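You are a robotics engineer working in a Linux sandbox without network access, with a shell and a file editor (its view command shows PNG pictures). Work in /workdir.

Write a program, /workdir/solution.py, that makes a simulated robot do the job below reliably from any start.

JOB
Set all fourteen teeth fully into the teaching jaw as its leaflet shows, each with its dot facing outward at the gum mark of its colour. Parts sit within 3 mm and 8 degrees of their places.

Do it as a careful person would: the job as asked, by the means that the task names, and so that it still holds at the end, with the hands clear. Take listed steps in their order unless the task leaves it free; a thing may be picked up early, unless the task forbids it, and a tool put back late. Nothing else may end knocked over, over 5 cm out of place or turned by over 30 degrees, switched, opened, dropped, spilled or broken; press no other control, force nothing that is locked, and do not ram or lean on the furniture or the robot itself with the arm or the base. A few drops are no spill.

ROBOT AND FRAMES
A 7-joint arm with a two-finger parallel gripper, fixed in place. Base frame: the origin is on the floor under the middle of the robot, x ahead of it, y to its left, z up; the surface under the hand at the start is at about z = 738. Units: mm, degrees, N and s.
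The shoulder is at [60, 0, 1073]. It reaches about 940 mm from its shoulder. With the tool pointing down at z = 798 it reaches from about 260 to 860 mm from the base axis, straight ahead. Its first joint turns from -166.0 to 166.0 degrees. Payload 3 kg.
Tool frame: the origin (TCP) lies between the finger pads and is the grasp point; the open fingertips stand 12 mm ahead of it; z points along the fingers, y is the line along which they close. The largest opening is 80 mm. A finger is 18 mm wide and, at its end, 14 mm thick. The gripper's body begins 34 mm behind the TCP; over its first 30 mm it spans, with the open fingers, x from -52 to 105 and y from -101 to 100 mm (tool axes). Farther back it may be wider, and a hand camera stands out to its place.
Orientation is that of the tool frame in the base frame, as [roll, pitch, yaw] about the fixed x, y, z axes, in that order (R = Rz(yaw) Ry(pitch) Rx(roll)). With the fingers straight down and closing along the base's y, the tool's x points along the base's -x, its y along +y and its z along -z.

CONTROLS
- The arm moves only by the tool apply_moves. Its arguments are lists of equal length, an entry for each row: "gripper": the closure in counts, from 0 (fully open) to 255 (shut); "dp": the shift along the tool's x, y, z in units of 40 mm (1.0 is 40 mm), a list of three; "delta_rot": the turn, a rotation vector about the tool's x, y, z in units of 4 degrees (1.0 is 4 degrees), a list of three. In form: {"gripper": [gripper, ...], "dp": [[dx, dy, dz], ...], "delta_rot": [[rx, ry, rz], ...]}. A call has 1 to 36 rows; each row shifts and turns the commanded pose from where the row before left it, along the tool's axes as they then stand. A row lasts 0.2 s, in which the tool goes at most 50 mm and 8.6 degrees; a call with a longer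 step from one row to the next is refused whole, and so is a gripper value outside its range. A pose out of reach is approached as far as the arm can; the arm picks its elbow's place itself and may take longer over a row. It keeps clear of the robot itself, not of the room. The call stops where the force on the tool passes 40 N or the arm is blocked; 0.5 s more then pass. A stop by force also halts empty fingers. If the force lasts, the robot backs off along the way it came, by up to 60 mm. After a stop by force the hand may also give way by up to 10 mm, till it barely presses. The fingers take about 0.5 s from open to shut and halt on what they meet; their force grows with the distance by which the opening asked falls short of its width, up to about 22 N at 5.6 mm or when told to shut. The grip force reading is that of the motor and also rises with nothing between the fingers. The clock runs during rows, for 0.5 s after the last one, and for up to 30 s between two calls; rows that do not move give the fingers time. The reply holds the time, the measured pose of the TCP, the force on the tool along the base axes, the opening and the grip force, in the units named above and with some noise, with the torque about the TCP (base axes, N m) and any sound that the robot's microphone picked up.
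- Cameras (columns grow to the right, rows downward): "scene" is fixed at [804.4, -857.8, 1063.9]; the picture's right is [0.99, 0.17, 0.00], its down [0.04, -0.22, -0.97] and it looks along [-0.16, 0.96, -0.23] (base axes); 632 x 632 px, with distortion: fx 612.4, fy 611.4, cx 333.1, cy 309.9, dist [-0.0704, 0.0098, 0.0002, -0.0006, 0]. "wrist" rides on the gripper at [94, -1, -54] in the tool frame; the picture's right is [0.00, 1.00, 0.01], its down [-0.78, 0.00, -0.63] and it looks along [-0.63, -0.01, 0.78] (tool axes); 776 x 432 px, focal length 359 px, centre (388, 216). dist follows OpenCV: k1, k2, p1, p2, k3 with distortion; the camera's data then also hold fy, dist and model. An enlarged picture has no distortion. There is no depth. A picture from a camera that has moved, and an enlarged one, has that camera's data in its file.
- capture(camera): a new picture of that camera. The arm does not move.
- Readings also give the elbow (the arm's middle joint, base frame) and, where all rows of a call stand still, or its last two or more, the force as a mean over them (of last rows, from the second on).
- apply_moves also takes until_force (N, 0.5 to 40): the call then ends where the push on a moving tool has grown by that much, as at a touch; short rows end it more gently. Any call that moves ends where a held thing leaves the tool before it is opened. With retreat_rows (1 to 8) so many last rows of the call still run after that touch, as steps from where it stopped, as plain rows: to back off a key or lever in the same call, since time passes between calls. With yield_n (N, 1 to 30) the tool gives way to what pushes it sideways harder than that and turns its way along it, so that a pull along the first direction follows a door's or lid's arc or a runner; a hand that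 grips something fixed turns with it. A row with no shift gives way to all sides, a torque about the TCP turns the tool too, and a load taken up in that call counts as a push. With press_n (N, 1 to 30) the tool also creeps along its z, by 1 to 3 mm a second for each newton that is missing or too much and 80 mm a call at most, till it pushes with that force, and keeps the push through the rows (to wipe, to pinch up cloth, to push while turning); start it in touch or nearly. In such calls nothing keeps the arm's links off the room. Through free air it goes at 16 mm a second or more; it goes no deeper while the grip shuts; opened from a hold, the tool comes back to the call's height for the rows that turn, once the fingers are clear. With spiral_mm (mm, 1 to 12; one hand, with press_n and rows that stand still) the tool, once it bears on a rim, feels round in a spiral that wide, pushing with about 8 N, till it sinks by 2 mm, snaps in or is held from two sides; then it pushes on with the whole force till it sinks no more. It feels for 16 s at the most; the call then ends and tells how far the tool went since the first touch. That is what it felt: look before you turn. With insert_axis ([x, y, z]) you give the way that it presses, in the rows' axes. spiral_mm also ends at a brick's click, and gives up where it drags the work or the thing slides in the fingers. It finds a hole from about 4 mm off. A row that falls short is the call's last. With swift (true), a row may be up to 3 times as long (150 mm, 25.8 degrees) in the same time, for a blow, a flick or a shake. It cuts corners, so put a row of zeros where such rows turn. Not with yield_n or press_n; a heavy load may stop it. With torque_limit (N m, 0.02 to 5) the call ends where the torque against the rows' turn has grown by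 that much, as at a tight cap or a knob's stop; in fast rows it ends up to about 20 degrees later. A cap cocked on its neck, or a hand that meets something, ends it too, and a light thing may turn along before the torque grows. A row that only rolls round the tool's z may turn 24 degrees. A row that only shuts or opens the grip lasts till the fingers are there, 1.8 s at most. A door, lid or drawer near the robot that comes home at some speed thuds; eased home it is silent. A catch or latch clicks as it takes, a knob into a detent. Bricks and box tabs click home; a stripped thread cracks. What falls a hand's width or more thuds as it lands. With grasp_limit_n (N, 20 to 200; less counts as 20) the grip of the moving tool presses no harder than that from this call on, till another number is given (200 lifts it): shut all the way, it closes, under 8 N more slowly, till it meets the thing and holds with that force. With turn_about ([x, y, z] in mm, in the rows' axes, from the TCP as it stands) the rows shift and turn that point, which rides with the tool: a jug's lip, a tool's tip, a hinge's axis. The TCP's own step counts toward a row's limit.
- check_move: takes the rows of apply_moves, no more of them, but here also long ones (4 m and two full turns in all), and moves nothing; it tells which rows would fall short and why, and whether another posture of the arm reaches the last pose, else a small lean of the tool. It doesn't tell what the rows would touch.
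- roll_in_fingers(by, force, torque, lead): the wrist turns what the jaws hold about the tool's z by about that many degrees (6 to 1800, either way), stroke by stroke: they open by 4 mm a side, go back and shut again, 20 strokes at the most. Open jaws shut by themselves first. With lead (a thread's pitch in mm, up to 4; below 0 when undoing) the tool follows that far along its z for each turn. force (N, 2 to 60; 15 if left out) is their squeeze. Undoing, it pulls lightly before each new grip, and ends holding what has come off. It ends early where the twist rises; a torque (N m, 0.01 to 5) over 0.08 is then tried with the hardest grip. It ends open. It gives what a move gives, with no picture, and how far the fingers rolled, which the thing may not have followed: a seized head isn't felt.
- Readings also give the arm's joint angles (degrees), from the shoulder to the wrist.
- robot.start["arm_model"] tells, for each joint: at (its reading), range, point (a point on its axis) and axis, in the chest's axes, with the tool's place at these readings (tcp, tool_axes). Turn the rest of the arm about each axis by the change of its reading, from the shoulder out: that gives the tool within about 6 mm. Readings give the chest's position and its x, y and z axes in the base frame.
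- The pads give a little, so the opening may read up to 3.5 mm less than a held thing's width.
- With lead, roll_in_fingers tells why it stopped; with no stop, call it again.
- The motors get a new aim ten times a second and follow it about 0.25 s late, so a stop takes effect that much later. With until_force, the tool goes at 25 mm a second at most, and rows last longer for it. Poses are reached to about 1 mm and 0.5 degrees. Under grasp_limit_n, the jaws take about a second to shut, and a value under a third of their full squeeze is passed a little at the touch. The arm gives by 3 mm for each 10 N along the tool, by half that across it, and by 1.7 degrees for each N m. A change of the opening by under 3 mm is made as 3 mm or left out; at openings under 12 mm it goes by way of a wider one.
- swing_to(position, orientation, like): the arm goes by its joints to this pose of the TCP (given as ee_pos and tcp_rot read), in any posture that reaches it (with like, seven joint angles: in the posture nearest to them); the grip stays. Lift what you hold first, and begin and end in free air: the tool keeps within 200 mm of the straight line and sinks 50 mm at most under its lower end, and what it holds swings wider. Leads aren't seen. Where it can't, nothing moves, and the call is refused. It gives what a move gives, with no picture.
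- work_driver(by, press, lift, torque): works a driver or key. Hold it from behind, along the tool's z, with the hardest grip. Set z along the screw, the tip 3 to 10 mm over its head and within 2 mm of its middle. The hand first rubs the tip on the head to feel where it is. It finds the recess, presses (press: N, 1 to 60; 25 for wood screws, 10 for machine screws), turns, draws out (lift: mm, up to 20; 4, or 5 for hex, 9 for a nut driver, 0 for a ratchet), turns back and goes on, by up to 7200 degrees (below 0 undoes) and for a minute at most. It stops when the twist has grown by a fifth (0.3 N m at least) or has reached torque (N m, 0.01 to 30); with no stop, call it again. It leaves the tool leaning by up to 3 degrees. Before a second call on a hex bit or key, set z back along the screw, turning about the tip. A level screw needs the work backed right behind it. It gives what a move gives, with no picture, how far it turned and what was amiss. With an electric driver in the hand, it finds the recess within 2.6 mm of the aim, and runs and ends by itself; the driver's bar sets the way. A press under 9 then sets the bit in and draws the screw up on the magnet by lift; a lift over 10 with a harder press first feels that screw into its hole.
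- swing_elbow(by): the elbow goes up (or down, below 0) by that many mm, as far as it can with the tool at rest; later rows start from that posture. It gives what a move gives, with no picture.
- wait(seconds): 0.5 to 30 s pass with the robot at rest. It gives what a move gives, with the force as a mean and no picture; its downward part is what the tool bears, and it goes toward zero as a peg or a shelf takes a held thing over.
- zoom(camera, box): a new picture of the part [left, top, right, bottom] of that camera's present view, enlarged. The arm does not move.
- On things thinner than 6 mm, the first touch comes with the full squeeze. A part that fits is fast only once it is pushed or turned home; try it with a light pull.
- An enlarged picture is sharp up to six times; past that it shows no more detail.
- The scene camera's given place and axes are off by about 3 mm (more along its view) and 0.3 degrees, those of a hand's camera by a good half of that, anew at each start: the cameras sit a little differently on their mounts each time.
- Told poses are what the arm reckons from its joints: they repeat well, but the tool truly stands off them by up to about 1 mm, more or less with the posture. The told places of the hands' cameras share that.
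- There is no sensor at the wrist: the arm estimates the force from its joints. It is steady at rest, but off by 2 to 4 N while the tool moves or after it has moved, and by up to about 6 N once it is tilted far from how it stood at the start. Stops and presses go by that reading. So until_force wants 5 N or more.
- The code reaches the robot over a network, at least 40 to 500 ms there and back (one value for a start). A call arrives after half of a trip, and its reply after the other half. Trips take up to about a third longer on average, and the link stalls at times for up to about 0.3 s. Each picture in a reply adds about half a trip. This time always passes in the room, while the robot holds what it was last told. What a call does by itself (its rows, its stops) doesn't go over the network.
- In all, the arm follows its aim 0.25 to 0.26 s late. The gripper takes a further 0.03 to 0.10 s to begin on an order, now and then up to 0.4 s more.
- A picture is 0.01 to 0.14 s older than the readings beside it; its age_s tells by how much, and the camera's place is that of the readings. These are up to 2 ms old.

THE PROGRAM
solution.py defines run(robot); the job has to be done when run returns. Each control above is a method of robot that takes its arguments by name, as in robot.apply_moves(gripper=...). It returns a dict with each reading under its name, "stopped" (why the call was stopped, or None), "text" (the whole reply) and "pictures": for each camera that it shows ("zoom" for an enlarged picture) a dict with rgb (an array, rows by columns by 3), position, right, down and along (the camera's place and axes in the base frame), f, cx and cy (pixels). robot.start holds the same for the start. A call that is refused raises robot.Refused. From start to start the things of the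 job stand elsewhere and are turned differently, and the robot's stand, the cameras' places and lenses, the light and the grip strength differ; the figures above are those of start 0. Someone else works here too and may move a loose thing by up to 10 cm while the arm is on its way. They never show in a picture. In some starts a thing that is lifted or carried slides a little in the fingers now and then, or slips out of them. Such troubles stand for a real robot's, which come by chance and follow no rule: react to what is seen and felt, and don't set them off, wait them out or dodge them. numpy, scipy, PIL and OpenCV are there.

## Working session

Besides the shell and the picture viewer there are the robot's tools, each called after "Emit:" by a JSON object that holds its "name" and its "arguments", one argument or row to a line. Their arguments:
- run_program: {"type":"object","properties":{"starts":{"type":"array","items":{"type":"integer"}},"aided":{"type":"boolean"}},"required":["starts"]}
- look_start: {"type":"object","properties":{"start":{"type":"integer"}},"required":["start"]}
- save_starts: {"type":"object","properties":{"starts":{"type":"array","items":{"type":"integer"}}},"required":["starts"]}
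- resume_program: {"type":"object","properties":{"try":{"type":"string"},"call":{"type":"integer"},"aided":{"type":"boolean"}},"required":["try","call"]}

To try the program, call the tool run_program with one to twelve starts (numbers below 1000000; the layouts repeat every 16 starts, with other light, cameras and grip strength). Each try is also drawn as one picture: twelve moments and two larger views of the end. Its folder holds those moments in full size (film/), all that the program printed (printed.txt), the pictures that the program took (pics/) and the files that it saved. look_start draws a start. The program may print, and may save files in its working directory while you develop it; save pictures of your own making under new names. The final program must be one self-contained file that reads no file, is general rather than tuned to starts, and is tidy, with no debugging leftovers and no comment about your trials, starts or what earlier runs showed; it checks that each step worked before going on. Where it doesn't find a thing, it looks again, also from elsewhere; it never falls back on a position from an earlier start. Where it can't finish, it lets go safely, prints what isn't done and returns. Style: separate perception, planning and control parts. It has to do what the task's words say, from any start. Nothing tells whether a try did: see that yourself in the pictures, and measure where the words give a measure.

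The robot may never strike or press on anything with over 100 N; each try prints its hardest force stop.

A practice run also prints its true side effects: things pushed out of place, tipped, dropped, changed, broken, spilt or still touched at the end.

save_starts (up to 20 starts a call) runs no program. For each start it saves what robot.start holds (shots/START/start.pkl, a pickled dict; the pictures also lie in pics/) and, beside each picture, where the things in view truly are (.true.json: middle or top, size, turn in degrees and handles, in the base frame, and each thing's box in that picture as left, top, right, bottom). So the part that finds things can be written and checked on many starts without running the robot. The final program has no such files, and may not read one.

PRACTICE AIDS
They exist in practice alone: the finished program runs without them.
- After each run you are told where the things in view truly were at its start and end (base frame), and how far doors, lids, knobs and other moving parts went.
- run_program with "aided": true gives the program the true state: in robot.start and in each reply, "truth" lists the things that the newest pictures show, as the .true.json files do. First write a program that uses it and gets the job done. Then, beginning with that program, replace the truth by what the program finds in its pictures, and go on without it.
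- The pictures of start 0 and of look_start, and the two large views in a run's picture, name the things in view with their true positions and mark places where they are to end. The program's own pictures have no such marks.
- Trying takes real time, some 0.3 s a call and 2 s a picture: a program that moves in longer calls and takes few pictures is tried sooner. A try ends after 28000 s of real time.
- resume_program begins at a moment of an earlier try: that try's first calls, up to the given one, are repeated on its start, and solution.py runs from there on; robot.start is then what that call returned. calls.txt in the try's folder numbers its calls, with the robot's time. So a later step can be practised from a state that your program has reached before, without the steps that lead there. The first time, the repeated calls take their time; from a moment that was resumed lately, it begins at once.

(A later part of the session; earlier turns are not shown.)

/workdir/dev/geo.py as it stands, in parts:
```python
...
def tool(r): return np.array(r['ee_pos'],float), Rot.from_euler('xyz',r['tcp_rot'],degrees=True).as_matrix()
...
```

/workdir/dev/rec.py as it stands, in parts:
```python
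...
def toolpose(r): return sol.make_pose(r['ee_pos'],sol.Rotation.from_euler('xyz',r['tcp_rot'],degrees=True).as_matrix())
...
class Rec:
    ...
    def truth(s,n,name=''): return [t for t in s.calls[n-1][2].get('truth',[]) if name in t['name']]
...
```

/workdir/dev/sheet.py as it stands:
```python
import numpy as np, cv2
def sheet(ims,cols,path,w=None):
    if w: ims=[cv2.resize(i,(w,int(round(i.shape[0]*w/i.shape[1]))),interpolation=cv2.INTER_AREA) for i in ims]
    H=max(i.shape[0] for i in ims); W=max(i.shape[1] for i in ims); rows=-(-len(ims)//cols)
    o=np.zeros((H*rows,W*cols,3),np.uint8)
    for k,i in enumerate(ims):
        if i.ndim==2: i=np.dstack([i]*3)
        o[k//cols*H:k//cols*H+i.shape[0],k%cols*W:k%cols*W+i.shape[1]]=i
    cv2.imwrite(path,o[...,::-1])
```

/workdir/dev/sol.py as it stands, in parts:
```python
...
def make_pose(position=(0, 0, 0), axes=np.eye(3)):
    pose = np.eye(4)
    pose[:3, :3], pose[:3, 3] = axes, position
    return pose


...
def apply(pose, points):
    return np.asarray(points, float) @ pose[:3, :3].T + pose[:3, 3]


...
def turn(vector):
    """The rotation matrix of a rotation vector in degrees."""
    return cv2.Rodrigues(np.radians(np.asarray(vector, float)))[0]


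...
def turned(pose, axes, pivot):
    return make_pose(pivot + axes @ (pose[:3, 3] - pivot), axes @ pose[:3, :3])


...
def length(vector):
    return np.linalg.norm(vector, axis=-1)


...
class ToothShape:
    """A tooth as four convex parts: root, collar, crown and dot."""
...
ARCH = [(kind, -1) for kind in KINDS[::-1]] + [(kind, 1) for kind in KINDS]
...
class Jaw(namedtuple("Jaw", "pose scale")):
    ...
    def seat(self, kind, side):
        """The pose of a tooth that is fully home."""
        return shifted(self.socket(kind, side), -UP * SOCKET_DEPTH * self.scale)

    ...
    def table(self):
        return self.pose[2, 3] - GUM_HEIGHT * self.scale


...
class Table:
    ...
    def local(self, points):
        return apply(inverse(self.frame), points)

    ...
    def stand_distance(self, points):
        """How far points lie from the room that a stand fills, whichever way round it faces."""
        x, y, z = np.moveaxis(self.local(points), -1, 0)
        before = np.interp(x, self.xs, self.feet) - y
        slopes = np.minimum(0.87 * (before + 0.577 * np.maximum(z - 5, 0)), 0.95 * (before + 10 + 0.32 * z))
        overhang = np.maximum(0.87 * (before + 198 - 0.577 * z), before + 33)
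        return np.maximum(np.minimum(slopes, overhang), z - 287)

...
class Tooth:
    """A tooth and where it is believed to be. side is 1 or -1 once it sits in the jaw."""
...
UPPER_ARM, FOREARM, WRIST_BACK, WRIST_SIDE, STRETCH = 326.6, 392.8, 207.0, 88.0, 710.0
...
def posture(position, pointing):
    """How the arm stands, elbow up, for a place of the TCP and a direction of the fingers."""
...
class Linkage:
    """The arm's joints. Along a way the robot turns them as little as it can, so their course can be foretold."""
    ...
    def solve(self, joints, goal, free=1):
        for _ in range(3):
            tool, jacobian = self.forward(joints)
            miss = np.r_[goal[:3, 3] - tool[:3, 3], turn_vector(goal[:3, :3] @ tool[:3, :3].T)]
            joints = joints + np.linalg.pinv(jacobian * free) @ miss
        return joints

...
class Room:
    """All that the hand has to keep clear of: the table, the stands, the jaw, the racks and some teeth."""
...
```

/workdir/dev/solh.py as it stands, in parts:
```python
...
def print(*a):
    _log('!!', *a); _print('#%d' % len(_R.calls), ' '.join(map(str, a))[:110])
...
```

```bash
cd /workdir && cat src/p0* src/p1* src/p2*
```

```text
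"""Sets the fourteen teeth into the teaching jaw, in the order of its leaflet.

Shapes      what the teeth, the jaw and the hand look like
Perception  finds the jaw, the leaflet stands, the racks and each tooth's pose in the pictures
Planning    reach, clearance, and the choice of grasps, regrasps and viewpoints
Control     moves the arm, picks, inserts, checks each step and recovers

Lengths are in mm, angles in degrees, poses are 4x4 matrices in the base frame.
"""
import heapq
import itertools
from collections import namedtuple
from functools import cached_property

import cv2
import numpy as np
from scipy import ndimage
from scipy.optimize import least_squares
from scipy.spatial import cKDTree
from scipy.spatial.transform import Rotation

# =============================================================================================
# Geometry
# =============================================================================================

UP = np.array([0.0, 0.0, 1.0])


def make_pose(position=(0, 0, 0), axes=np.eye(3)):
    pose = np.eye(4)
    pose[:3, :3], pose[:3, 3] = axes, position
    return pose


def inverse(pose):
    return make_pose(-pose[:3, 3] @ pose[:3, :3], pose[:3, :3].T)


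def apply(pose, points):
    return np.asarray(points, float) @ pose[:3, :3].T + pose[:3, 3]


def shifted(pose, by):
    return make_pose(pose[:3, 3] + by, pose[:3, :3])


def turn(vector):
    """The rotation matrix of a rotation vector in degrees."""
    return cv2.Rodrigues(np.radians(np.asarray(vector, float)))[0]


def turn_vector(axes):
    return Rotation.from_matrix(axes).as_rotvec(degrees=True)


def turned(pose, axes, pivot):
    return make_pose(pivot + axes @ (pose[:3, 3] - pivot), axes @ pose[:3, :3])


def even_steps(start, goal, shift, angle, least=1):
    """Poses that lead straight from a start to a goal, in steps no longer than given."""
    way, swing = goal[:3, 3] - start[:3, 3], turn_vector(start[:3, :3].T @ goal[:3, :3])
    count = int(np.ceil(max(length(way) / shift, length(swing) / angle, least)))
    return [make_pose(start[:3, 3] + t * way, start[:3, :3] @ turn(t * swing)) for t in np.arange(1, count + 1) / count]


def length(vector):
    return np.linalg.norm(vector, axis=-1)


def unit(vector):
    return vector / np.maximum(length(vector), 1e-9)[..., None]


def angle_between(a, b):
    return np.degrees(np.arctan2(length(np.cross(a, b)), np.dot(a, b)))


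def least_turn(a, b):
    """The least rotation that takes direction a to direction b."""
    axis = np.cross(a, b)
    if length(axis) < 1e-9:
        axis = np.cross(a, [0.8, 0.6, 0.0])
    return turn(unit(axis) * angle_between(a, b))


def bearing(vector):
    return np.degrees(np.arctan2(vector[1], vector[0]))


def towards(angle):
    return np.array([np.cos(np.radians(angle)), np.sin(np.radians(angle)), 0.0])


def wrap(angle):
    return (angle + 180.0) % 360.0 - 180.0


def tilt_of(pose):
    return angle_between(pose[:3, 2], UP)


def ramp(value, zero, one):
    return np.clip((value - zero) / (one - zero), 0.0, 1.0)


def corners(low, high):
    return np.array(list(itertools.product(*zip(low, high))), float)


# =============================================================================================
# Shapes (at scale 1; the scale of the set is measured at each start)
# =============================================================================================

# A tooth's frame: the origin is in the middle of the root's foot, z runs up to the crown and
# the dot faces -y. The jaw's frame lies in the top of the gum, with the incisors toward -y.
#   hues    the range of its paint's hue, also in the light that the pink gum throws back
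#   socket  x, y and turn of the socket on the +x side, and the distance of its gum mark
#   root    half widths on the outer and inner side, and half depth
#   rings   height, half width and half depth of the collar's foot and of the crown's sections
#   top     squareness of the sections, lean of the tip along y, and three cusp amplitudes
#   dot     height, radius and distance of its face from the axis
Kind = namedtuple("Kind", "name hues socket root rings top dot")

# In the order of the leaflet's steps. Black has no hue.
KINDS = (
    Kind("small incisor", (-8, 11), (8.54, -64.65, 12.7, 10.85), (4.28, 3.33, 4.88),
         ((14.9, 5.9, 7.2), (19.7, 6.1, 7.4), (24.5, 6.6, 8.2), (31.1, 7.3, 7.9),
          (36.9, 7.5, 5.5), (43.8, 7.3, 2.1), (44.6, 6.2, 1.1)),
         (2.5, -0.1, 0.4, 0.1, 0.1), (27.2, 2.9, 8.3)),
    Kind("large incisor", (18, 36), (24.96, -57.22, 34.7, 11.37), (4.93, 3.76, 5.20),
         ((15.0, 6.7, 7.7), (19.7, 6.8, 8.0), (24.3, 7.5, 8.8), (31.5, 8.1, 8.6),
          (37.0, 8.5, 6.3), (44.6, 8.3, 2.4), (45.5, 7.5, 1.8)),
         (2.4, -0.2, 0.3, 0.2, 0.1), (27.7, 2.9, 8.9)),
    Kind("canine", (41, 62), (39.65, -43.43, 50.6, 13.17), (5.77, 4.30, 6.33),
         ((15.0, 7.7, 9.3), (19.8, 7.7, 9.6), (24.5, 8.4, 10.6), (32.2, 9.3, 10.4),
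          (38.9, 9.5, 8.1), (45.3, 6.1, 4.1), (49.0, 1.5, 1.8)),
         (2.5, -0.4, 0.6, 0.3, -0.1), (28.8, 2.8, 10.7)),
    Kind("small premolar", (92, 160), (51.47, -25.7, 61.3, 13.45), (5.74, 4.27, 6.47),
         ((14.7, 7.6, 9.5), (19.9, 7.8, 9.9), (24.4, 8.7, 10.8), (31.2, 9.5, 10.8),
          (36.2, 9.6, 10.3), (39.0, 8.5, 9.4), (41.5, 5.6, 7.3)),
         (2.5, 0.1, -0.8, -1.2, -0.2), (26.7, 2.8, 10.9)),
    Kind("large premolar", (196, 240), (60.74, -5.44, 69.1, 14.63), (6.39, 4.72, 7.17),
         ((14.6, 8.4, 10.6), (19.7, 8.5, 11.0), (24.1, 9.7, 12.1), (31.2, 10.5, 12.0),
          (35.8, 10.4, 11.4), (38.4, 8.7, 10.1), (41.0, 5.9, 7.4)),
         (2.4, -0.1, -0.4, -0.8, -0.2), (26.4, 2.8, 12.1)),
    Kind("large molar", (252, 302), (69.09, 21.72, 76.7, 17.26), (9.79, 6.95, 8.93),
         ((14.8, 12.3, 13.2), (19.7, 12.6, 13.3), (23.1, 14.1, 14.7), (31.1, 15.8, 14.8),
          (35.7, 14.6, 13.9), (37.8, 12.4, 12.2), (38.7, 10.0, 9.0)),
         (2.7, -0.1, 0.0, 1.3, -1.7), (25.9, 2.8, 14.8)),
    Kind("small molar", None, (74.65, 53.59, 83.5, 16.48), (8.92, 6.34, 8.38),
         ((15.1, 11.3, 12.4), (19.6, 11.5, 12.5), (22.8, 12.9, 13.9), (28.9, 14.3, 13.9),
          (33.3, 14.5, 13.4), (35.9, 12.8, 12.1), (37.4, 9.0, 8.5)),
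         (2.7, 0.0, 0.1, 0.3, -1.4), (25.7, 2.8, 14.1)),
)
PAINT, IVORY = 1, 2
ROOT_CHAMFER, ROOT_CORNER = 1.0, 1.55
GUM_HEIGHT, GUM_RIM, GUM_END = 31.0, 3.6, 21.0
PLATE_HALF, PLATE_HEIGHT = (110.0, 99.0), 9.5
PLATE_MIDDLE = (0.0, 50.0, PLATE_HEIGHT - GUM_HEIGHT)
MARK_HALF = (4.55, 2.5)
SOCKET_DEPTH = 14.8
RACK_HEIGHT, RACK_PLATE = 17.0, 5.7

Part = namedtuple("Part", "points label")


class ToothShape:
    """A tooth as four convex parts: root, collar, crown and dot."""

    def __init__(self, kind, scale):
        self.kind, self.scale = kind, scale
        rings = self._rings()
        self.root = Part(self._root() * scale, PAINT)
        self.collar = Part(np.vstack(rings[:2]) * scale, PAINT)
        self.crown = Part(np.vstack(rings[1:]) * scale, IVORY)
        self.dot = Part(self._dot() * scale, PAINT)
        self.root_length = kind.rings[0][0] * scale
        self.neck = kind.rings[1][0] * scale
        self.points = np.vstack([self.root.points, self.collar.points, self.crown.points])
        self.height = self.points[:, 2].max()
        self.radius = length(self.points[:, :2]).max()
        self.middle = UP * self.height / 2

    def _root(self):
        levels = ((0.0, -ROOT_CHAMFER), (ROOT_CHAMFER, 0.0), (self.kind.rings[0][0], 0.0))
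        return np.vstack([root_outline(self.kind, grown) + UP * z for z, grown in levels])

    def _rings(self):
        squareness, lean, one, two, four = self.kind.top
        t = np.linspace(0, 2 * np.pi, 32, endpoint=False)
        r = (np.abs(np.cos(t)) ** squareness + np.abs(np.sin(t)) ** squareness) ** (-1 / squareness)
        cusps = one * np.sin(t) + two * np.cos(2 * t) + four * np.cos(4 * t)
        neck, tip = self.kind.rings[1][0], self.kind.rings[-1][0]
        rings = []
        for z, a, b in self.kind.rings:
            rise = ramp(z, neck, tip)
            rings.append(np.c_[a * r * np.cos(t), b * r * np.sin(t) + lean * rise ** 2, z + cusps * rise ** 3])
        return rings

    def _dot(self):
        z, radius, front = self.kind.dot
        t = np.linspace(0, 2 * np.pi, 16, endpoint=False)
        face = np.c_[radius * np.cos(t), np.full(16, -front), z + radius * np.sin(t)]
        return np.vstack([face, face + [0, 0.7, 0]])

    def without_root(self):
        shape = ToothShape(self.kind, self.scale)
        shape.root = None
        return shape

    def back_to_front(self, eye):
        """The parts in the order in which they cover each other for an eye in the tooth's frame."""
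        crown = [self.crown, self.dot] if eye[1] < 0 else [self.dot, self.crown]
        base = [part for part in (self.root, self.collar) if part]
        return base + crown if eye[2] > self.neck else crown + base[::-1]


def root_outline(kind, grown=0.0):
    """The rounded trapezoid of a root's section, grown by a margin."""
    outer, inner, depth = np.array(kind.root) - ROOT_CORNER
    slant = np.degrees(np.arctan2(outer - inner, 2 * depth))
    half = [np.array([x, y, 0]) + (ROOT_CORNER + grown) * towards(angle)
            for x, y, first, last in ((outer, -depth, -90, slant), (inner, depth, slant, 90))
            for angle in np.linspace(first, last, 4)]
    return np.vstack([half, np.array(half)[::-1] * [-1, 1, 1]])


def finger_boxes(gap):
    """Both fingers as boxes (low, high) in the tool frame."""
    boxes = []
    for x, y0, y1, z0, z1 in ((9, 0, 14.5, -6, 12), (9.5, 6, 20.5, -15, -6), (10.5, 11, 26.5, -34, -15)):
        boxes.append(((-x, gap / 2 + y0, z0), (x, gap / 2 + y1, z1)))
        boxes.append(((-x, -gap / 2 - y1, z0), (x, -gap / 2 - y0, z1)))
    return boxes


def socket_pose(kind, side):
    """A socket's mouth in the jaw's frame at scale 1, with the axes of its tooth; side is 1 or -1."""
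    x, y, angle, _ = kind.socket
    return make_pose((side * x, y, 0), turn(UP * side * angle))


ARCH = [(kind, -1) for kind in KINDS[::-1]] + [(kind, 1) for kind in KINDS]
MARKS = np.array([apply(socket_pose(kind, side), (0, -kind.socket[3], 0)) for kind, side in ARCH])


def gum_sections():
    """The outer and inner edge points of the gum's top, from one end of the arch to the other."""
    stations = [(ARCH[0], -GUM_END)] + [(place, 0) for place in ARCH] + [(ARCH[-1], GUM_END)]
    return np.array([apply(socket_pose(kind, side), [(x, way * (kind.socket[3] + GUM_RIM), 0) for way in (-1, 1)])
                     for (kind, side), x in stations])


class Jaw(namedtuple("Jaw", "pose scale")):
    def place(self, points):
        return apply(self.pose, np.asarray(points) * self.scale)

    def socket(self, kind, side):
        local = socket_pose(kind, side)
        return self.pose @ make_pose(local[:3, 3] * self.scale, local[:3, :3])

    def seat(self, kind, side):
        """The pose of a tooth that is fully home."""
        return shifted(self.socket(kind, side), -UP * SOCKET_DEPTH * self.scale)

    @property
    def table(self):
        return self.pose[2, 3] - GUM_HEIGHT * self.scale


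# =============================================================================================
# Perception: pictures and colours
# =============================================================================================


def camera_pose(picture):
    axes = np.stack([picture["right"], picture["down"], picture["along"]], 1)
    return make_pose(picture["position"], Rotation.from_matrix(axes).as_matrix())


def sample(image, pixels, outside=0.0):
    """Bilinear samples of an image at a two-dimensional array of pixel places."""
    pixels = np.clip(pixels, -1e4, 1e4).astype(np.float32)
    return cv2.remap(image, pixels[..., 0], pixels[..., 1], cv2.INTER_LINEAR,
                     borderMode=cv2.BORDER_CONSTANT, borderValue=(outside,) * 4)


def fill_hull(image, pixels, value):
    hull = cv2.convexHull(np.round(np.clip(pixels, -2e4, 2e4) * 8).astype(np.int32))
    cv2.fillConvexPoly(image, hull, value, shift=3)


def blobs(mask, least_area):
    """The middles and areas of a mask's connected pieces."""
    _, _, stats, middles = cv2.connectedComponentsWithStats(mask.astype(np.uint8))
    return [(middle, area) for middle, area in zip(middles[1:], stats[1:, 4]) if area >= least_area]


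class View:
    """One picture with its camera, and maps of how much each pixel looks like each material."""

    def __init__(self, picture, correction=np.eye(4), gains=np.ones(3), tool=None, gap=80.0):
        self.picture, self.gains, self.tool, self.gap = picture, gains, tool, gap
        self.pose = camera_pose(picture) @ correction
        self.eye = self.pose[:3, 3]
        self.f = picture["f"]
        self.centre = np.array([picture["cx"], picture["cy"]]) - 0.5
        self.size = np.array(picture["rgb"].shape[1::-1])
        self._paints = {}

    def depth(self, points):
        return (points - self.eye) @ self.pose[:3, 2]

    def project(self, points):
        local = (points - self.eye) @ self.pose[:3, :3]
        return self.centre + self.f * local[..., :2] / np.maximum(local[..., 2:], 1e-3)

    def ray(self, pixels):
        local = (np.asarray(pixels, float) - self.centre) / self.f
        return unit(local @ self.pose[:3, :2].T + self.pose[:3, 2])

    def on_level(self, pixels, z):
        ray = self.ray(pixels)
        return self.eye + ray * (z - self.eye[2]) / np.minimum(ray[..., 2:], -1e-3)

    def pixels_per_mm(self, point):
        return self.f / max(self.depth(point), 1.0)

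    def shows(self, point, margin=0.0):
        """Whether a point lies that many mm inside the picture, and not behind a finger."""
        pixel, edge = self.project(point), margin * self.pixels_per_mm(point)
        if self.depth(point) < 20 or (pixel < edge).any() or (pixel > self.size - 1 - edge).any():
            return False
        return not self.fingers[int(pixel[1]), int(pixel[0])]

    @cached_property
    def fingers(self):
        return self.fingers_at(self.gap)

    def fingers_at(self, gap):
        mask = np.zeros(self.size[::-1], np.uint8)
        if self.tool is not None:
            for low, high in finger_boxes(gap):
                box = corners(np.subtract(low, (1.5, 0.6, 1.5)), np.add(high, (1.5, 0.6, 1.5)))
                fill_hull(mask, self.project(apply(self.tool, box)), 1)
        return mask

    @cached_property
    def rgb(self):
        return cv2.GaussianBlur((self.picture["rgb"] * self.gains).astype(np.float32), (0, 0), 0.7)

    @cached_property
    def hsv(self):
        hue, saturation, value = cv2.split(cv2.cvtColor(self.rgb, cv2.COLOR_RGB2HSV))
        return hue, saturation * value / (value + 8), value

    @cached_property
    def exposure(self):
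        return np.clip(np.median(self.hsv[2][::8, ::8]) / 120, 0.9, 1.4)

    @cached_property
    def ivory(self):
        red, green, blue = cv2.split(self.rgb)
        _, saturation, value = self.hsv
        return (ramp((red - blue) / (red + green + blue + 1), 0.0, 0.02) * ramp(saturation, 0.45, 0.33)
                * ramp((red - green) / (red + 1), 0.2, 0.12) * ramp(value, 35, 55))

    @cached_property
    def pink(self):
        hue, saturation, value = self.hsv
        return (ramp(np.abs(wrap(hue + 5)), 32, 24) * ramp(saturation, 0.14, 0.3)
                * ramp(saturation, 0.68, 0.58) * ramp(value, 70, 100))

    @cached_property
    def black(self):
        """Black paint; where it mirrors the light it is a cool grey, which counts for less."""
        red, green, blue = cv2.split(self.rgb)
        saturation, value = self.hsv[1], self.hsv[2] / self.exposure
        dark = ramp(value, 42, 24) * ramp(saturation * value, 24, 16)
        tint = np.maximum(np.abs(green - red), np.abs(blue - green - 4)) - green / 60
        sheen = 0.45 * ramp(value, 130, 100) * ramp(tint, 6, 3) * ramp(blue - red, -1, 2)
        return np.maximum(dark, sheen) * ramp(np.minimum(red, blue) - green, 5, 2)

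    def paint(self, kind):
        if kind.hues is None:
            return self.black
        if kind.name not in self._paints:
            hue, saturation, value = self.hsv
            astray = np.abs(wrap(hue - sum(kind.hues) / 2)) - (kind.hues[1] - kind.hues[0]) / 2
            self._paints[kind.name] = ramp(astray, 5, 0) * ramp(saturation, 0.42, 0.6) * ramp(value / self.exposure, 16, 30)
        return self._paints[kind.name]
```

```bash
cd /workdir && export OMP_NUM_THREADS=1 && ls runs/015_start1002 runs/015_start1002/film && python dev/rec.py 015_start1002 219 249 && cat > /tmp/a.py <<'E'
import sys; sys.path.insert(0,'/workdir/dev')
from rec import *
r=Rec('015_start1002')
for n in (873,874,875,878,881,905):
    c=r.calls[n-1]
    print(n,c[0],c[2]['text'][:700] if n in(875,) else (c[2].get('ee_pos'),c[2].get('joint angles'),c[2].get('elbow')))
print(r.start['arm_model'])
for t in r.truth(870):
    if 'tooth' not in t['name']: print(t)
for t in r.start['truth']:
    if 'tooth' not in t['name']: print(t)
E
python /tmp/a.py; cat src/p5*
```

```text
runs/015_start1002:
calls.pkl
calls.txt
film
film.png
fits.pkl
leaflet.png
log.txt
pics
printed.txt
solution.py

runs/015_start1002/film:
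00_0s.png
01_50s.png
02_96s.png
03_181s.png
04_262s.png
05_409s.png
06_569s.png
07_826s.png
08_967s.png
09_1191s.png
10_1393s.png
11_1653s.png
873 apply_moves ([617.4, -33.9, 764.4], [-5.3, 34.5, 7.4, 122.9, 88.0, 6.4, -112.1], [306.1, -12.1, 1286.8])
874 check_move (None, None, None)
875 apply_moves clock: 1576.3
ee_pos: [646.0, -70.8, 819.2]
tcp_rot: [-172.5, -52.4, -73.8]
wrist_force: [-1.9, 0.7, 2.4]
ft_torque: [0.11, -0.07, 0.33]
finger_gap: 25.5
finger_force: 30.7
joint angles: [70.5, 74.0, -61.6, 126.6, 35.5, 10.7, -109.8]
elbow: [233.1, 271.9, 1122.0]
joints allow a turn about the tool's z of: [250.0, -170.0]
the forearm leant on something, up to 154 N
chest position: [-0.0, -0.0, 1073.0]
chest axes: [[1.0, 0.0001, 0.0], [-0.0001, 1.0, 0.0], [0.0, 0.0, 1.0]]
stops so far: 1
stopped in row 22: the arm was blocked; the commanded pose is now the measured one
878 apply_moves ([646.2, -73.7, 820.6], [70.8, 75.1, -62.2, 126.4, 35.1, 11.5, -109.1], [232.0, 274.0, 1117.0])
881 apply_moves ([646.7, -74.5, 823.8], [71.5, 76.3, -63.0, 126.0, 34.5, 12.8, -108.2], [229.9, 276.2, 1110.9])
905 apply_moves ([650.9, -77.1, 833.4], [72.8, 79.0, -65.1, 125.2, 32.5, 15.4, -105.9], [224.9, 281.0, 1099.1])
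{'at': [5.13, -26.57, -46.82, 137.99, -21.51, 62.76, -28.13], 'range': [[-164.0, 164.0], [-99.0, 99.0], [-164.0, 164.0], [6.0, 174.0], [-164.0, 164.0], [-33.0, 179.0], [-209.0, 119.0]], 'point': [[60.0, 0.0, 0.0], [60.0, 0.0, 0.0], [-80.8, -12.6, 282.6], [-25.1, -68.0, 307.9], [292.2, -272.6, 199.5], [292.2, -272.6, 199.5], [369.5, -314.1, 92.3]], 'axis': [[0.0, 0.0, 1.0], [-0.0894, 0.996, 0.0], [-0.4455, -0.04, 0.8944], [0.5884, 0.7398, 0.3262], [0.7826, -0.4197, -0.4598], [0.4729, 0.8811, 0.0006], [-0.0017, 0.0016, -1.0]], 'slides': [False, False, False, False, False, False, False], 'tcp': [369.3, -313.9, -7.7], 'tool_axes': [[-1.0, 0.0017, 0.0017], [0.0017, 1.0, 0.0016], [-0.0017, 0.0016, -1.0]]}
{'name': 'teaching jaw', 'centre': [594.0, 179.0, 765.0], 'size': [251.0, 225.0, 36.0], 'yaw': -53.0, 'tilt': 0, 'foot_top_z': [747.0, 783.0]}
{'name': 'teaching jaw', 'centre': [594.0, 179.0, 765.0], 'size': [251.0, 225.0, 36.0], 'yaw': -53.0, 'tilt': 0, 'foot_top_z': [747.0, 783.0]}
# =============================================================================================
# Perception: the table, the leaflet stands behind the work, and the racks
# =============================================================================================

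MAP_CELL = 2.0
RACK_HALF = (100.5, 58.0)
RACK_CUPS = np.array([(x, -30.0, 0) for x in (-75, -25, 25, 75)] + [(x, 30.0, 0) for x in (-50, 0, 50)])
RACK_CUP_HALF = 13.5

Rack = namedtuple("Rack", "pose overturned")


def chroma(rgb):
    return np.log((rgb[..., ::2] + 5) / (rgb[..., 1:2] + 5))


def mosaic(views, images, grid):
    """The mean of per-view images over the points of a grid; nearer views count more."""
    total, weights = 0.0, 1e-9
    for view, image in zip(views, images):
        pixels = view.project(grid)
        weight = (sample(view.fingers, pixels, 1) == 0) * (view.depth(grid) > 50) * (400 / length(grid - view.eye)) ** 3
        total = total + np.atleast_3d(sample(image, pixels)) * weight[..., None]
        weights = weights + weight[..., None]
    return np.float32(total / weights)


def surfaces(views, jaw):
    """For each view, three maps: bare table, cream card and mint-green rack."""
    xs = np.arange(-330, 331, 6.0)
    around = plane_grid(make_pose([*jaw.pose[:2, 3], jaw.table]), xs, xs)
    samples = [sample(view.rgb * (1 - view.fingers[..., None]), view.project(around)).reshape(-1, 3) for view in views]
    samples = [colours[colours.min(1) > 35] for colours in samples]
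    colours = np.vstack(samples)
    cool = colours[chroma(colours)[:, 0] < -0.03]
    tint = np.median(chroma(cool[cool[:, 1] <= np.percentile(cool[:, 1], 70)]), 0)
    maps = []
    for view, colours in zip(views, samples):
        alike = colours[length(chroma(colours) - tint) < 0.07]
        smooth = cv2.GaussianBlur(view.rgb, (0, 0), 1.0)
        shade, hue = smooth[..., 1] / np.median((alike if len(alike) > 50 else cool)[:, 1]), chroma(smooth)
        rack = (shade > 1.35) & (hue[..., 0] < -0.07) & (hue[..., 1] < 0.06)
        bare = (length(hue - tint) < np.clip(0.6 * length(tint), 0.06, 0.1)) & (shade > 0.35) & (shade < 1.7) & ~rack
        card = (shade > 1.05) & (np.abs(hue[..., 0] - 0.03) < 0.08) & (np.abs(hue[..., 1] + 0.05) < 0.14) & ~bare
        maps.append(np.dstack([bare, card, rack]).astype(np.float32))
    return maps


def table_frame(views, maps, jaw):
    """The table's long edges are the direction along which its outline is sharpest."""
    origin, xs = np.r_[jaw.pose[:2, 3], jaw.table], np.arange(-520, 521, 4.0)
    grid = plane_grid(make_pose(origin), xs, xs)
    points = (grid - origin)[(mosaic(views, maps, grid)[..., 0] > 0.5) & (length(grid - origin) < 520)]
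    points = points + np.random.default_rng(0).uniform(-2, 2, points.shape)

    def sharpness(angle):
        profile = np.histogram(points @ towards(angle), np.arange(-520, 521, 4))[0].astype(float)
        return np.sum(ndimage.gaussian_filter1d(profile, 1.5, order=1) ** 2)

    return make_pose(origin, turn(UP * (max(bearing(origin) + np.arange(-50, 51), key=sharpness) - 90)))


class Table:
    """The work strip. Its frame lies under the jaw, with x along the table and y toward the stands."""

    def __init__(self, views, jaw):
        self.z, self.scale = jaw.table, jaw.scale
        maps = surfaces(views, jaw)
        self.frame = table_frame(views, maps, jaw)
        self.xs, self.ys = np.arange(-640, 641, MAP_CELL), np.arange(-340, 341, MAP_CELL)
        self.grid = plane_grid(self.frame, self.xs, self.ys)
        bare, card, _ = cv2.split(mosaic(views, maps, self.grid))
        on_plate = (np.abs(apply(inverse(jaw.pose), self.grid)[..., :2]) < np.multiply(PLATE_HALF, jaw.scale) + 4).all(-1)
        self.feet = self._find_feet(bare, card * ~on_plate)
        self.top = self._find_top((bare > 0.5) & (self.ys[:, None] < self.feet))
        self.racks = self._find_racks(views, maps)
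        self.to_edge = ndimage.distance_transform_edt(self.top) * MAP_CELL

    def _find_feet(self, bare, card):
        """For each x, the y at which the bare table gives way to the card of a stand."""
        _, pieces, stats, _ = cv2.connectedComponentsWithStats(np.uint8(card > 0.25))
        card = card * (stats[:, cv2.CC_STAT_WIDTH] * MAP_CELL > 150)[pieces]
        bare, card = (ndimage.uniform_filter(a, (4, 9)) for a in (bare, card))
        beyond = np.roll(ndimage.uniform_filter1d(card, 20, axis=0), -12, 0)
        onset = (np.roll(card, -3, 0) - np.roll(card, 3, 0)) * (0.15 + np.roll(bare, 5, 0)) * beyond
        onset[self.ys < 60] = 0
        found = onset.max(0) > 0.15
        if found.sum() < 60:
            return np.full(len(self.xs), self.ys[-1])
        feet = ndimage.median_filter(self.ys[onset.argmax(0)][found], 51, mode="mirror") - 3.0
        return ndimage.minimum_filter1d(np.interp(self.xs, self.xs[found], feet), 15)

    def _find_top(self, bare):
        """The table's top: the hull of the bare parts, continued under the stands."""
        pieces, count = ndimage.label(ndimage.binary_opening(bare, np.ones((7, 7))))
        sizes = ndimage.sum(bare, pieces, np.arange(count + 1)) * (np.arange(count + 1) > 0)
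        rows, columns = np.nonzero((sizes > 0.1 * sizes.max())[pieces])
        widths = np.bincount(rows, minlength=len(self.ys))
        front = np.argmax(widths > 0.45 * widths.max())
        depths = np.bincount(columns[rows >= front], minlength=len(self.xs))
        left, right = np.nonzero(depths > 25)[0][[0, -1]]
        top = np.zeros(bare.shape, bool)
        top[front:, max(left, 1):min(right, len(self.xs) - 1)] = True
        return top

    def _find_racks(self, views, maps):
        mint = mosaic(views, maps, self.grid + UP * RACK_PLATE * self.scale)[..., 2]
        filled = cv2.morphologyEx(np.float32((mint > 0.5) & self.top), cv2.MORPH_CLOSE, np.ones((21, 21)))
        half = int(62 * self.scale)
        rectangle = corners((-RACK_HALF[0], -RACK_HALF[1], 0), (*RACK_HALF, 0)) * self.scale / MAP_CELL
        racks = []
        for _ in range(2):
            best, pose = 0.5, None
            for yaw in range(0, 180, 2):
                template = np.zeros((2 * half + 1,) * 2, np.float32)
                fill_hull(template, (rectangle @ turn(UP * yaw).T)[:, :2] + half, 1.0)
                _, match, _, (u, v) = cv2.minMaxLoc(cv2.matchTemplate(filled, template / template.sum(), cv2.TM_CCORR))
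                if match > best:
                    best, pose = match, make_pose(self.grid[v + half, u + half], self.frame[:3, :3] @ turn(UP * yaw))
            if pose is None:
                break
            local = apply(inverse(pose), self.grid) / self.scale
            filled[(np.abs(local[..., :2]) < np.add(RACK_HALF, 8)).all(-1)] = 0
            # The cups show as dark spots on the plate; an overturned rack shows none.
            plain = [np.mean([mint[length(local - way * cup) < 11].mean() for cup in RACK_CUPS]) for way in (1, -1)]
            racks.append(Rack(pose @ make_pose(axes=turn(UP * 180 * np.argmin(plain))), min(plain) > 0.8))
        return racks

    def local(self, points):
        return apply(inverse(self.frame), points)

    def edge_distance(self, points):
        """How far points lie inside the table's edges."""
        cells = np.round((self.local(points)[..., :2] - (self.xs[0], self.ys[0])) / MAP_CELL).astype(int)
        return self.to_edge[np.clip(cells[..., 1], 0, len(self.ys) - 1), np.clip(cells[..., 0], 0, len(self.xs) - 1)]

    def stand_distance(self, points):
        """How far points lie from the room that a stand fills, whichever way round it faces."""
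        x, y, z = np.moveaxis(self.local(points), -1, 0)
        before = np.interp(x, self.xs, self.feet) - y
        slopes = np.minimum(0.87 * (before + 0.577 * np.maximum(z - 5, 0)), 0.95 * (before + 10 + 0.32 * z))
        overhang = np.maximum(0.87 * (before + 198 - 0.577 * z), before + 33)
        return np.maximum(np.minimum(slopes, overhang), z - 287)

    def in_sight(self, eye, point):
        return self.stand_distance(np.linspace(point, eye, 12)[3:]).min() > 0

    def in_strip(self, point):
        return self.edge_distance(point) > 0 and self.stand_distance(np.r_[point[:2], self.z]) > -50

    def middle_line(self, x):
        front = self.ys[self.top.any(1).argmax()]
        return apply(self.frame, (x, 0.56 * front + 0.44 * np.median(self.feet), 0))
```

View /workdir/pics/a.png

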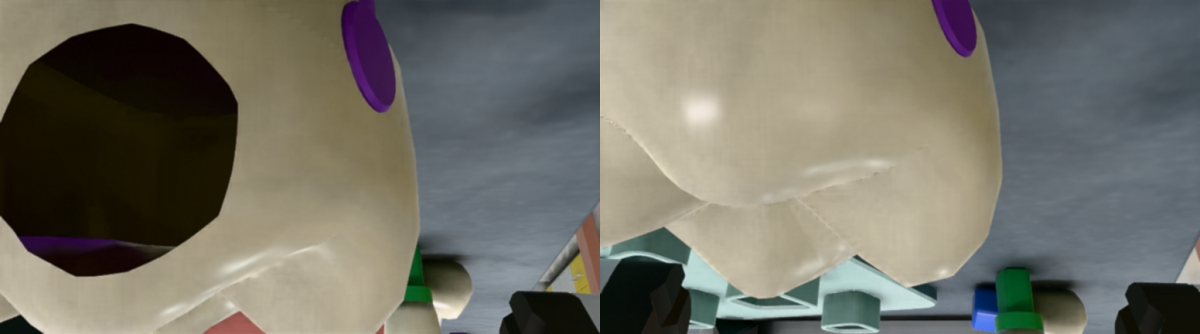

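View /workdir/runs/015_start1002/film/11_1653s.png

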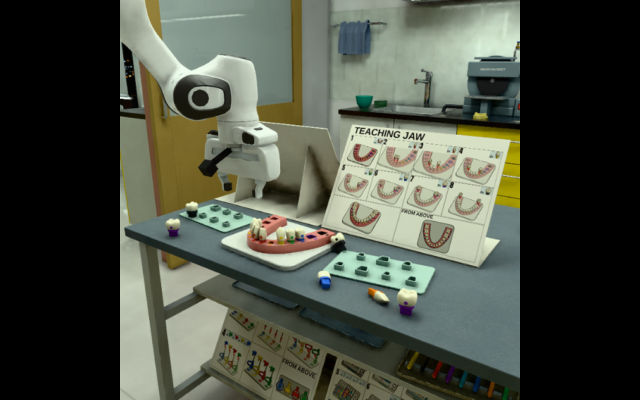

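```bash
cd /workdir && export OMP_NUM_THREADS=1 && cat > /tmp/a.py <<'E'
import sys; sys.path.insert(0,'/workdir/dev')
from rec import *
from sol import *
r=Rec('015_start1002'); L=Linkage(r.start); T=r.table()
def frames(q):
    f=np.eye(4); out=[]
    for axis,pivot,angle in zip(L.axes,L.pivots,q-L.at):
        out.append((apply(f,pivot),f[:3,:3]@axis)); f=f@turned(np.eye(4),turn(axis*angle),pivot)
    return out
for n in (873,875,905):
    q=np.array(r.calls[n-1][2]['joint angles']); F=frames(q); tool=toolpose(r.calls[n-1][2])
    print(n,q,'tool z',tool[:3,2]*100,'analytic',posture(tool[:3,3],tool[:3,2]))
    for i in (3,4,5,6): print('  ',i+1,F[i][0],F[i][1]*100,'local',T.local(F[i][0]),'stand',T.stand_distance(F[i][0]).round())
# predicted
k=r.calls[874][1]; q=np.array(r.calls[872][2]['joint angles']); P=toolpose(r.calls[872][2])
for dp,dr in zip(k['dp'],k['delta_rot']):
    P=P@make_pose(np.array(dp)*40,turn(np.array(dr)*4)); q=L.solve(q,P); F=frames(q); s=posture(P[:3,3],P[:3,2])
    print(P[:3,3].round(),q.round(),F[4][0].round(),s.wrist.round(),round(s.bend),T.stand_distance(F[4][0]).round())
print(T.feet[::40])
E
python /tmp/a.py; grep -c . runs/015_start1002/calls.txt; grep -l "leant" runs/*/log.txt
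```

```text
873 [  -5.3   34.5    7.4  122.9   88.     6.4 -112.1] tool z [ 37.9  18.4 -90.7] analytic Posture(wrist=array([470.2, -20.1, 933.9]), outward=array([ 0.8, -0.6,  0.2]), stretch=np.float64(433.6223967274607), bend=np.float64(9.020313971939721))
   4 [ 306.4  -12.1 1287.1] [-1.4 99.7  7.3] local [ -42.7 -341.5  539.4] stand 531.0
   5 [531.   14.5 966. ] [ 38.7   7.3 -91.9] local [  83.8 -153.9  218.3] stand 346.0
   6 [531.   14.5 966. ] [92.1  2.  38.9] local [  83.8 -153.9  218.3] stand 346.0
   7 [579.4 -52.3 854.7] [ 37.9  18.3 -90.7] local [ 166.  -161.   107.1] stand 330.0
875 [  70.5   74.   -61.6  126.6   35.5   10.7 -109.8] tool z [ 34.4 -71.8 -60.5] analytic Posture(wrist=array([515.4,  21.7, 977.3]), outward=array([ 0.7,  0.6, -0.4]), stretch=np.float64(465.88626456274733), bend=np.float64(46.313773160870824))
   4 [ 233.4  272.3 1122.4] [-36.7  38.7 -84.6] local [-305.8 -211.1  374.7] stand 403.0
   5 [493.3  64.1 914.1] [ 50.9 -67.7 -53.1] local [  21.7 -150.2  166.4] stand 350.0
   6 [493.3  64.1 914.1] [ 15.3  67.9 -71.8] local [  21.7 -150.2  166.4] stand 350.0
   7 [611.5   0.8 879.5] [ 34.3 -71.8 -60.6] local [ 146.8 -101.9  131.9] stand 291.0
905 [  72.8   79.   -65.1  125.2   32.5   15.4 -105.9] tool z [ 32.2 -77.8 -54. ] analytic Posture(wrist=array([523.7,  32.6, 983. ]), outward=array([ 0.7,  0.6, -0.4]), stretch=np.float64(473.48806824169566), bend=np.float64(52.617867078231406))
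   4 [ 225.2  280.5 1099.2] [-35.1  29.  -89. ] local [-317.4 -211.9  351.5] stand 404.0
   5 [502.2  67.  920.5] [ 56.  -69.7 -44.8] local [  25.3 -141.5  172.8] stand 346.0
   6 [502.2  67.  920.5] [ 10.7  59.7 -79.5] local [  25.3 -141.5  172.8] stand 346.0
   7 [619.4   1.2 887. ] [ 32.2 -77.8 -54. ] local [151.6 -95.7 139.3] stand 289.0
[617. -34. 791.] [  -4.   30.    6.  126.   81.    7. -104.] [520.  13. 988.] [469. -23. 959.] 11 355.0
[617. -34. 818.] [ -2.  26.   4. 129.  74.   9. -97.] [ 510.   11. 1010.] [467. -26. 985.] 13 364.0
[619. -36. 818.] [  -1.   26.    4.  129.   72.    6. -100.] [ 509.   19. 1006.] [465. -24. 981.] 10 360.0
[621. -39. 818.] [  -0.   27.    4.  129.   71.    2. -104.] [ 508.   27. 1001.] [463. -24. 977.] 8 356.0
[622. -40. 818.] [   1.   27.    3.  129.   67.   -0. -105.] [505.  31. 996.] [462. -26. 975.] 6 355.0
[624. -42. 818.] [   3.   28.    1.  130.   64.   -3. -107.] [501.  35. 990.] [461. -28. 973.] 5 355.0
[625. -43. 818.] [   5.   28.    0.  130.   61.   -5. -110.] [498.  38. 985.] [461. -31. 971.] 4 356.0
[626. -45. 818.] [  10.   29.   -5.  131.   56.   -5. -110.] [493.  39. 978.] [462. -35. 971.] 5 359.0
[627. -46. 818.] [  15.   30.  -10.  131.   52.   -6. -111.] [489.  40. 973.] [464. -38. 972.] 5 361.0
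[628. -48. 818.] [  20.   31.  -15.  132.   49.   -7. -113.] [485.  41. 966.] [465. -40. 972.] 6 363.0
[630. -49. 818.] [  27.   33.  -21.  132.   47.   -7. -114.] [484.  43. 962.] [469. -41. 975.] 8 363.0
[631. -51. 818.] [  33.   35.  -27.  132.   45.   -7. -115.] [482.  44. 957.] [472. -40. 977.] 10 364.0
[632. -52. 818.] [  38.   37.  -31.  132.   44.   -7. -116.] [480.  45. 952.] [475. -39. 978.] 12 365.0
[634. -55. 818.] [  45.   41.  -39.  132.   42.   -5. -117.] [480.  48. 946.] [481. -34. 982.] 17 363.0
[636. -57. 818.] [  51.   46.  -44.  131.   41.   -4. -117.] [480.  50. 940.] [487. -28. 984.] 21 362.0
[638. -59. 818.] [  56.   51.  -49.  131.   40.   -2. -116.] [482.  52. 935.] [493. -20. 985.] 26 362.0
[640. -62. 818.] [  61.   56.  -53.  130.   39.    1. -116.] [483.  55. 929.] [498. -11. 985.] 30 362.0
[641. -64. 818.] [  64.   61.  -56.  129.   38.    3. -114.] [485.  57. 925.] [503.  -2. 984.] 35 361.0
[643. -66. 818.] [  67.   66.  -58.  128.   37.    6. -113.] [488.  60. 920.] [508.   7. 982.] 39 359.0
[647. -71. 818.] [  71.   75.  -62.  126.   35.   11. -110.] [495.  65. 912.] [517.  24. 975.] 47 347.0
[651. -75. 818.] [  73.   82.  -64.  124.   33.   17. -106.] [502.  70. 904.] [526.  39. 966.] 54 335.0
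[651. -75. 799.] [  73.   84.  -63.  123.   34.   16. -105.] [502.  69. 887.] [528.  38. 949.] 54 328.0
[651. -75. 799.] [  73.   84.  -63.  123.   34.   16. -105.] [502.  69. 887.] [528.  38. 949.] 54 328.0
[651. -75. 799.] [  73.   84.  -63.  123.   34.   16. -105.] [502.  69. 887.] [528.  38. 949.] 54 328.0
[159. 159. 159. 159. 159. 159. 159. 157. 157. 159. 159. 159. 159. 159. 161. 161. 161.]
942
runs/015_start1002/log.txt
```

```bash
cd /workdir && export OMP_NUM_THREADS=1
cat > /tmp/a.py <<'E'
import sys; sys.path.insert(0,'/workdir/dev')
from rec import *
from sol import *
r=Rec('015_start1002')
for n in list(range(164,170))+list(range(196,203)):
    c=r.calls[n-1]
    print(n,c[0],[c[2].get(k) for k in ('ee_pos','tcp_rot','finger_gap','finger_force','wrist_force','joint angles')])
E
python /tmp/a.py; grep -h -A4 "_plan large incisor h[19]" runs/*start10/log.txt runs/*start26/log.txt 2>/dev/null | cut -c1-180; python dev/rec.py 015_start1002 165 197; ls runs | tr '\n' ' '
```

```text
164 apply_moves [[924.9, -59.0, 791.8], [-179.7, -30.1, -10.1], 79.9, 0.1, [-3.5, 1.2, 0.7], [-17.8, 77.9, 27.3, 48.6, -46.4, 30.8, -153.2]]
165 zoom [None, None, None, None, None, None]
166 apply_moves [[924.9, -59.0, 791.9], [-179.7, -30.1, -10.1], 45.9, 0.1, [-3.6, 1.2, 0.6], [-17.8, 77.9, 27.3, 48.6, -46.4, 30.8, -153.2]]
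167 apply_moves [[923.2, -58.2, 764.1], [179.8, -30.0, -9.8], 45.9, 0.1, [-2.3, 1.3, 1.3], [-16.4, 81.9, 26.4, 44.6, -46.3, 30.2, -153.8]]
168 apply_moves [[923.2, -58.2, 764.3], [179.8, -30.1, -9.8], 10.3, 30.6, [-2.7, 1.5, 1.7], [-16.4, 81.9, 26.4, 44.7, -46.3, 30.2, -153.8]]
169 apply_moves [[923.2, -58.2, 764.3], [179.8, -30.1, -9.8], 16.3, 0.0, [-2.9, 1.0, 1.1], [-16.4, 81.8, 26.4, 44.7, -46.3, 30.2, -153.8]]
196 apply_moves [[930.8, -57.9, 792.0], [-179.8, -35.1, -7.9], 80.0, 0.1, [-3.0, 0.3, 0.4], [-14.3, 76.7, 18.1, 50.5, -37.8, 21.5, -156.2]]
197 zoom [None, None, None, None, None, None]
198 apply_moves [[930.7, -58.0, 791.9], [-179.8, -35.1, -7.9], 33.2, 0.1, [-3.0, 0.3, 0.4], [-14.3, 76.7, 18.1, 50.5, -37.8, 21.6, -156.1]]
199 apply_moves [[930.8, -59.2, 764.4], [-179.8, -35.1, -7.9], 33.2, 0.0, [-5.6, -1.2, 2.3], [-13.4, 81.9, 18.2, 44.9, -37.2, 21.6, -157.6]]
200 apply_moves [[930.9, -59.2, 764.9], [-179.8, -35.2, -7.9], 14.2, 30.6, [-3.6, -1.0, 3.0], [-13.4, 81.8, 18.2, 45.0, -37.2, 21.6, -157.5]]
201 check_move [None, None, None, None, None, None]
202 apply_moves [[727.0, -120.4, 784.4], [179.7, -39.8, -67.9], 14.2, 31.3, [-2.2, 0.9, 2.4], [15.4, 47.0, -24.5, 103.4, -50.4, 25.1, -66.5]]
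002_start0 003_start0 005_start1 006_start0 006_start10 006_start3 007_start11 007_start15 007_start2 007_start6 007_start7 008_start0 009_start4 010_start0 010_start10 010_start13 010_start15 010_start2 010_start7 011_start16 011_start17 011_start19 011_start21 011_start22 011_start24 011_start25 011_start27 011_start28 011_start30 015_start1002 015_start1005 015_start1007 015_start1009 015_start1012 015_start1015 015_start1029 015_start1036 015_start1042 015_start1049 015_start17 015_start19 
```

View /workdir/pics/a.png

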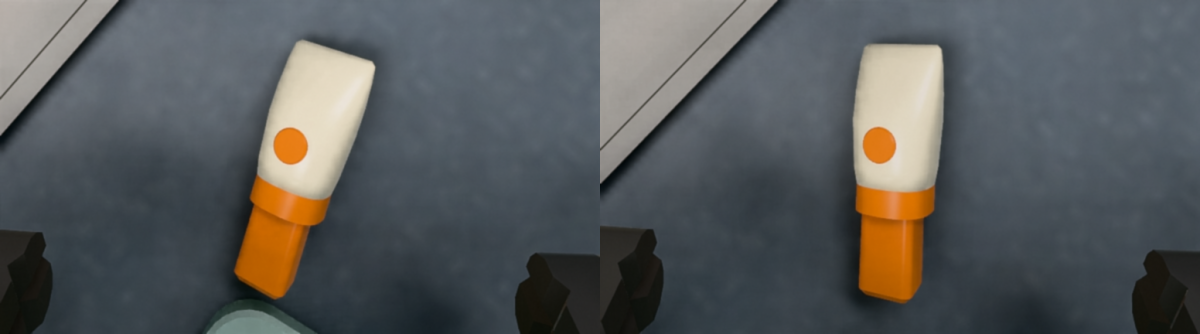

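```bash
cd /workdir && export OMP_NUM_THREADS=1 && cat > dev/t_fore.py <<'E'
import sys; sys.path.insert(0,'/workdir/dev')
from rec import *
from sol import *
SP=np.array([(0,0,58),(85,0,62),(85,-80,45),(50,-170,55),(0,-230,62)],float)
for name in sys.argv[1:]:
    r=Rec(name); L=Linkage(r.start); T=r.table()
    teeth=[]
    for k,s in ARCH:
        t=Tooth(ToothShape(k,r.jaw.scale),r.jaw.seat(k,s)); t.side=s; teeth.append(t)
    room=Room(T,r.jaw,teeth); tree=cKDTree(room.points)
    def sph(q):
        f=np.eye(4); out=[]
        for axis,pivot,angle in zip(L.axes,L.pivots,q-L.at):
            out.append((apply(f,pivot),f[:3,:3]@axis)); f=f@turned(np.eye(4),turn(axis*angle),pivot)
        return out[4][0]+SP[:,:1]*out[5][1]+SP[:,1:2]*out[4][1]
    res=[]; prev=r.start
    for n,c in enumerate(r.calls,1):
        if c[0]=='apply_moves' and isinstance(c[2],dict):
            q=np.array(prev['joint angles']); P=toolpose(prev); m=(1e3,1e3)
            for dp,dr in zip(c[1]['dp'],c[1]['delta_rot']):
                P=P@make_pose(np.array(dp)*40,turn(np.array(dr)*4)); q=L.solve(q,P); s=sph(q)
                m=np.minimum(m,((tree.query(s)[0]-SP[:,2]).min(),(T.stand_distance(s)-SP[:,2]).min()))
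            res.append((n,*m,length(s-sph(np.array(c[2]['joint angles']))).max()))
        if isinstance(c[2],dict) and 'ee_pos' in c[2]: prev=c[2]
    res=np.array(res)
    print(name,*[['things','stand','err'][k]+str([(int(a[0]),int(a[k+1])) for a in res[np.argsort(res[:,k+1]*(1,1,-1)[k])[:3]]]).replace(' ','') for k in range(3)])
E
(python dev/t_fore.py 015_start1002 015_start17 015_start19 015_start1029 015_start1049 015_start1042 > /tmp/f1 &  python dev/t_fore.py 015_start1009 015_start1036 015_start1007 015_start1012 015_start1005 015_start1015 >/tmp/f2; wait; cat /tmp/f1 /tmp/f2)
```

```text
015_start1002 things[(875,-34),(878,-34),(881,-34)] stand[(101,34),(154,51),(110,59)] err[(875,49),(878,46),(881,41)]
015_start17 things[(415,90),(421,91),(414,91)] stand[(347,86),(354,92),(351,93)] err[(357,379),(398,14),(399,12)]
015_start19 things[(381,99),(506,99),(505,99)] stand[(213,70),(508,76),(502,77)] err[(555,353),(471,235),(270,226)]
015_start1029 things[(546,94),(545,95),(266,106)] stand[(354,98),(357,100),(361,103)] err[(564,4),(443,4),(605,4)]
015_start1049 things[(190,102),(189,102),(175,112)] stand[(370,33),(367,34),(366,34)] err[(192,143),(407,7),(565,5)]
015_start1042 things[(232,94),(233,94),(333,105)] stand[(479,28),(166,55),(160,55)] err[(432,90),(33,6),(212,5)]
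015_start1009 things[(363,105),(364,105),(109,108)] stand[(424,56),(353,69),(430,91)] err[(451,14),(450,13),(453,8)]
015_start1036 things[(163,54),(164,55),(166,88)] stand[(477,28),(471,30),(473,30)] err[(221,83),(172,15),(173,14)]
015_start1007 things[(592,25),(595,95),(596,95)] stand[(380,32),(378,46),(254,50)] err[(592,284),(511,214),(295,56)]
015_start1012 things[(220,114),(343,114),(221,114)] stand[(336,95),(340,95),(346,101)] err[(52,5),(297,4),(147,4)]
015_start1005 things[(97,108),(96,108),(473,109)] stand[(461,43),(466,92),(458,112)] err[(160,326),(99,18),(263,14)]
015_start1015 things[(496,0),(497,5),(498,19)] stand[(124,16),(130,63),(134,87)] err[(496,8),(429,6),(494,5)]
```

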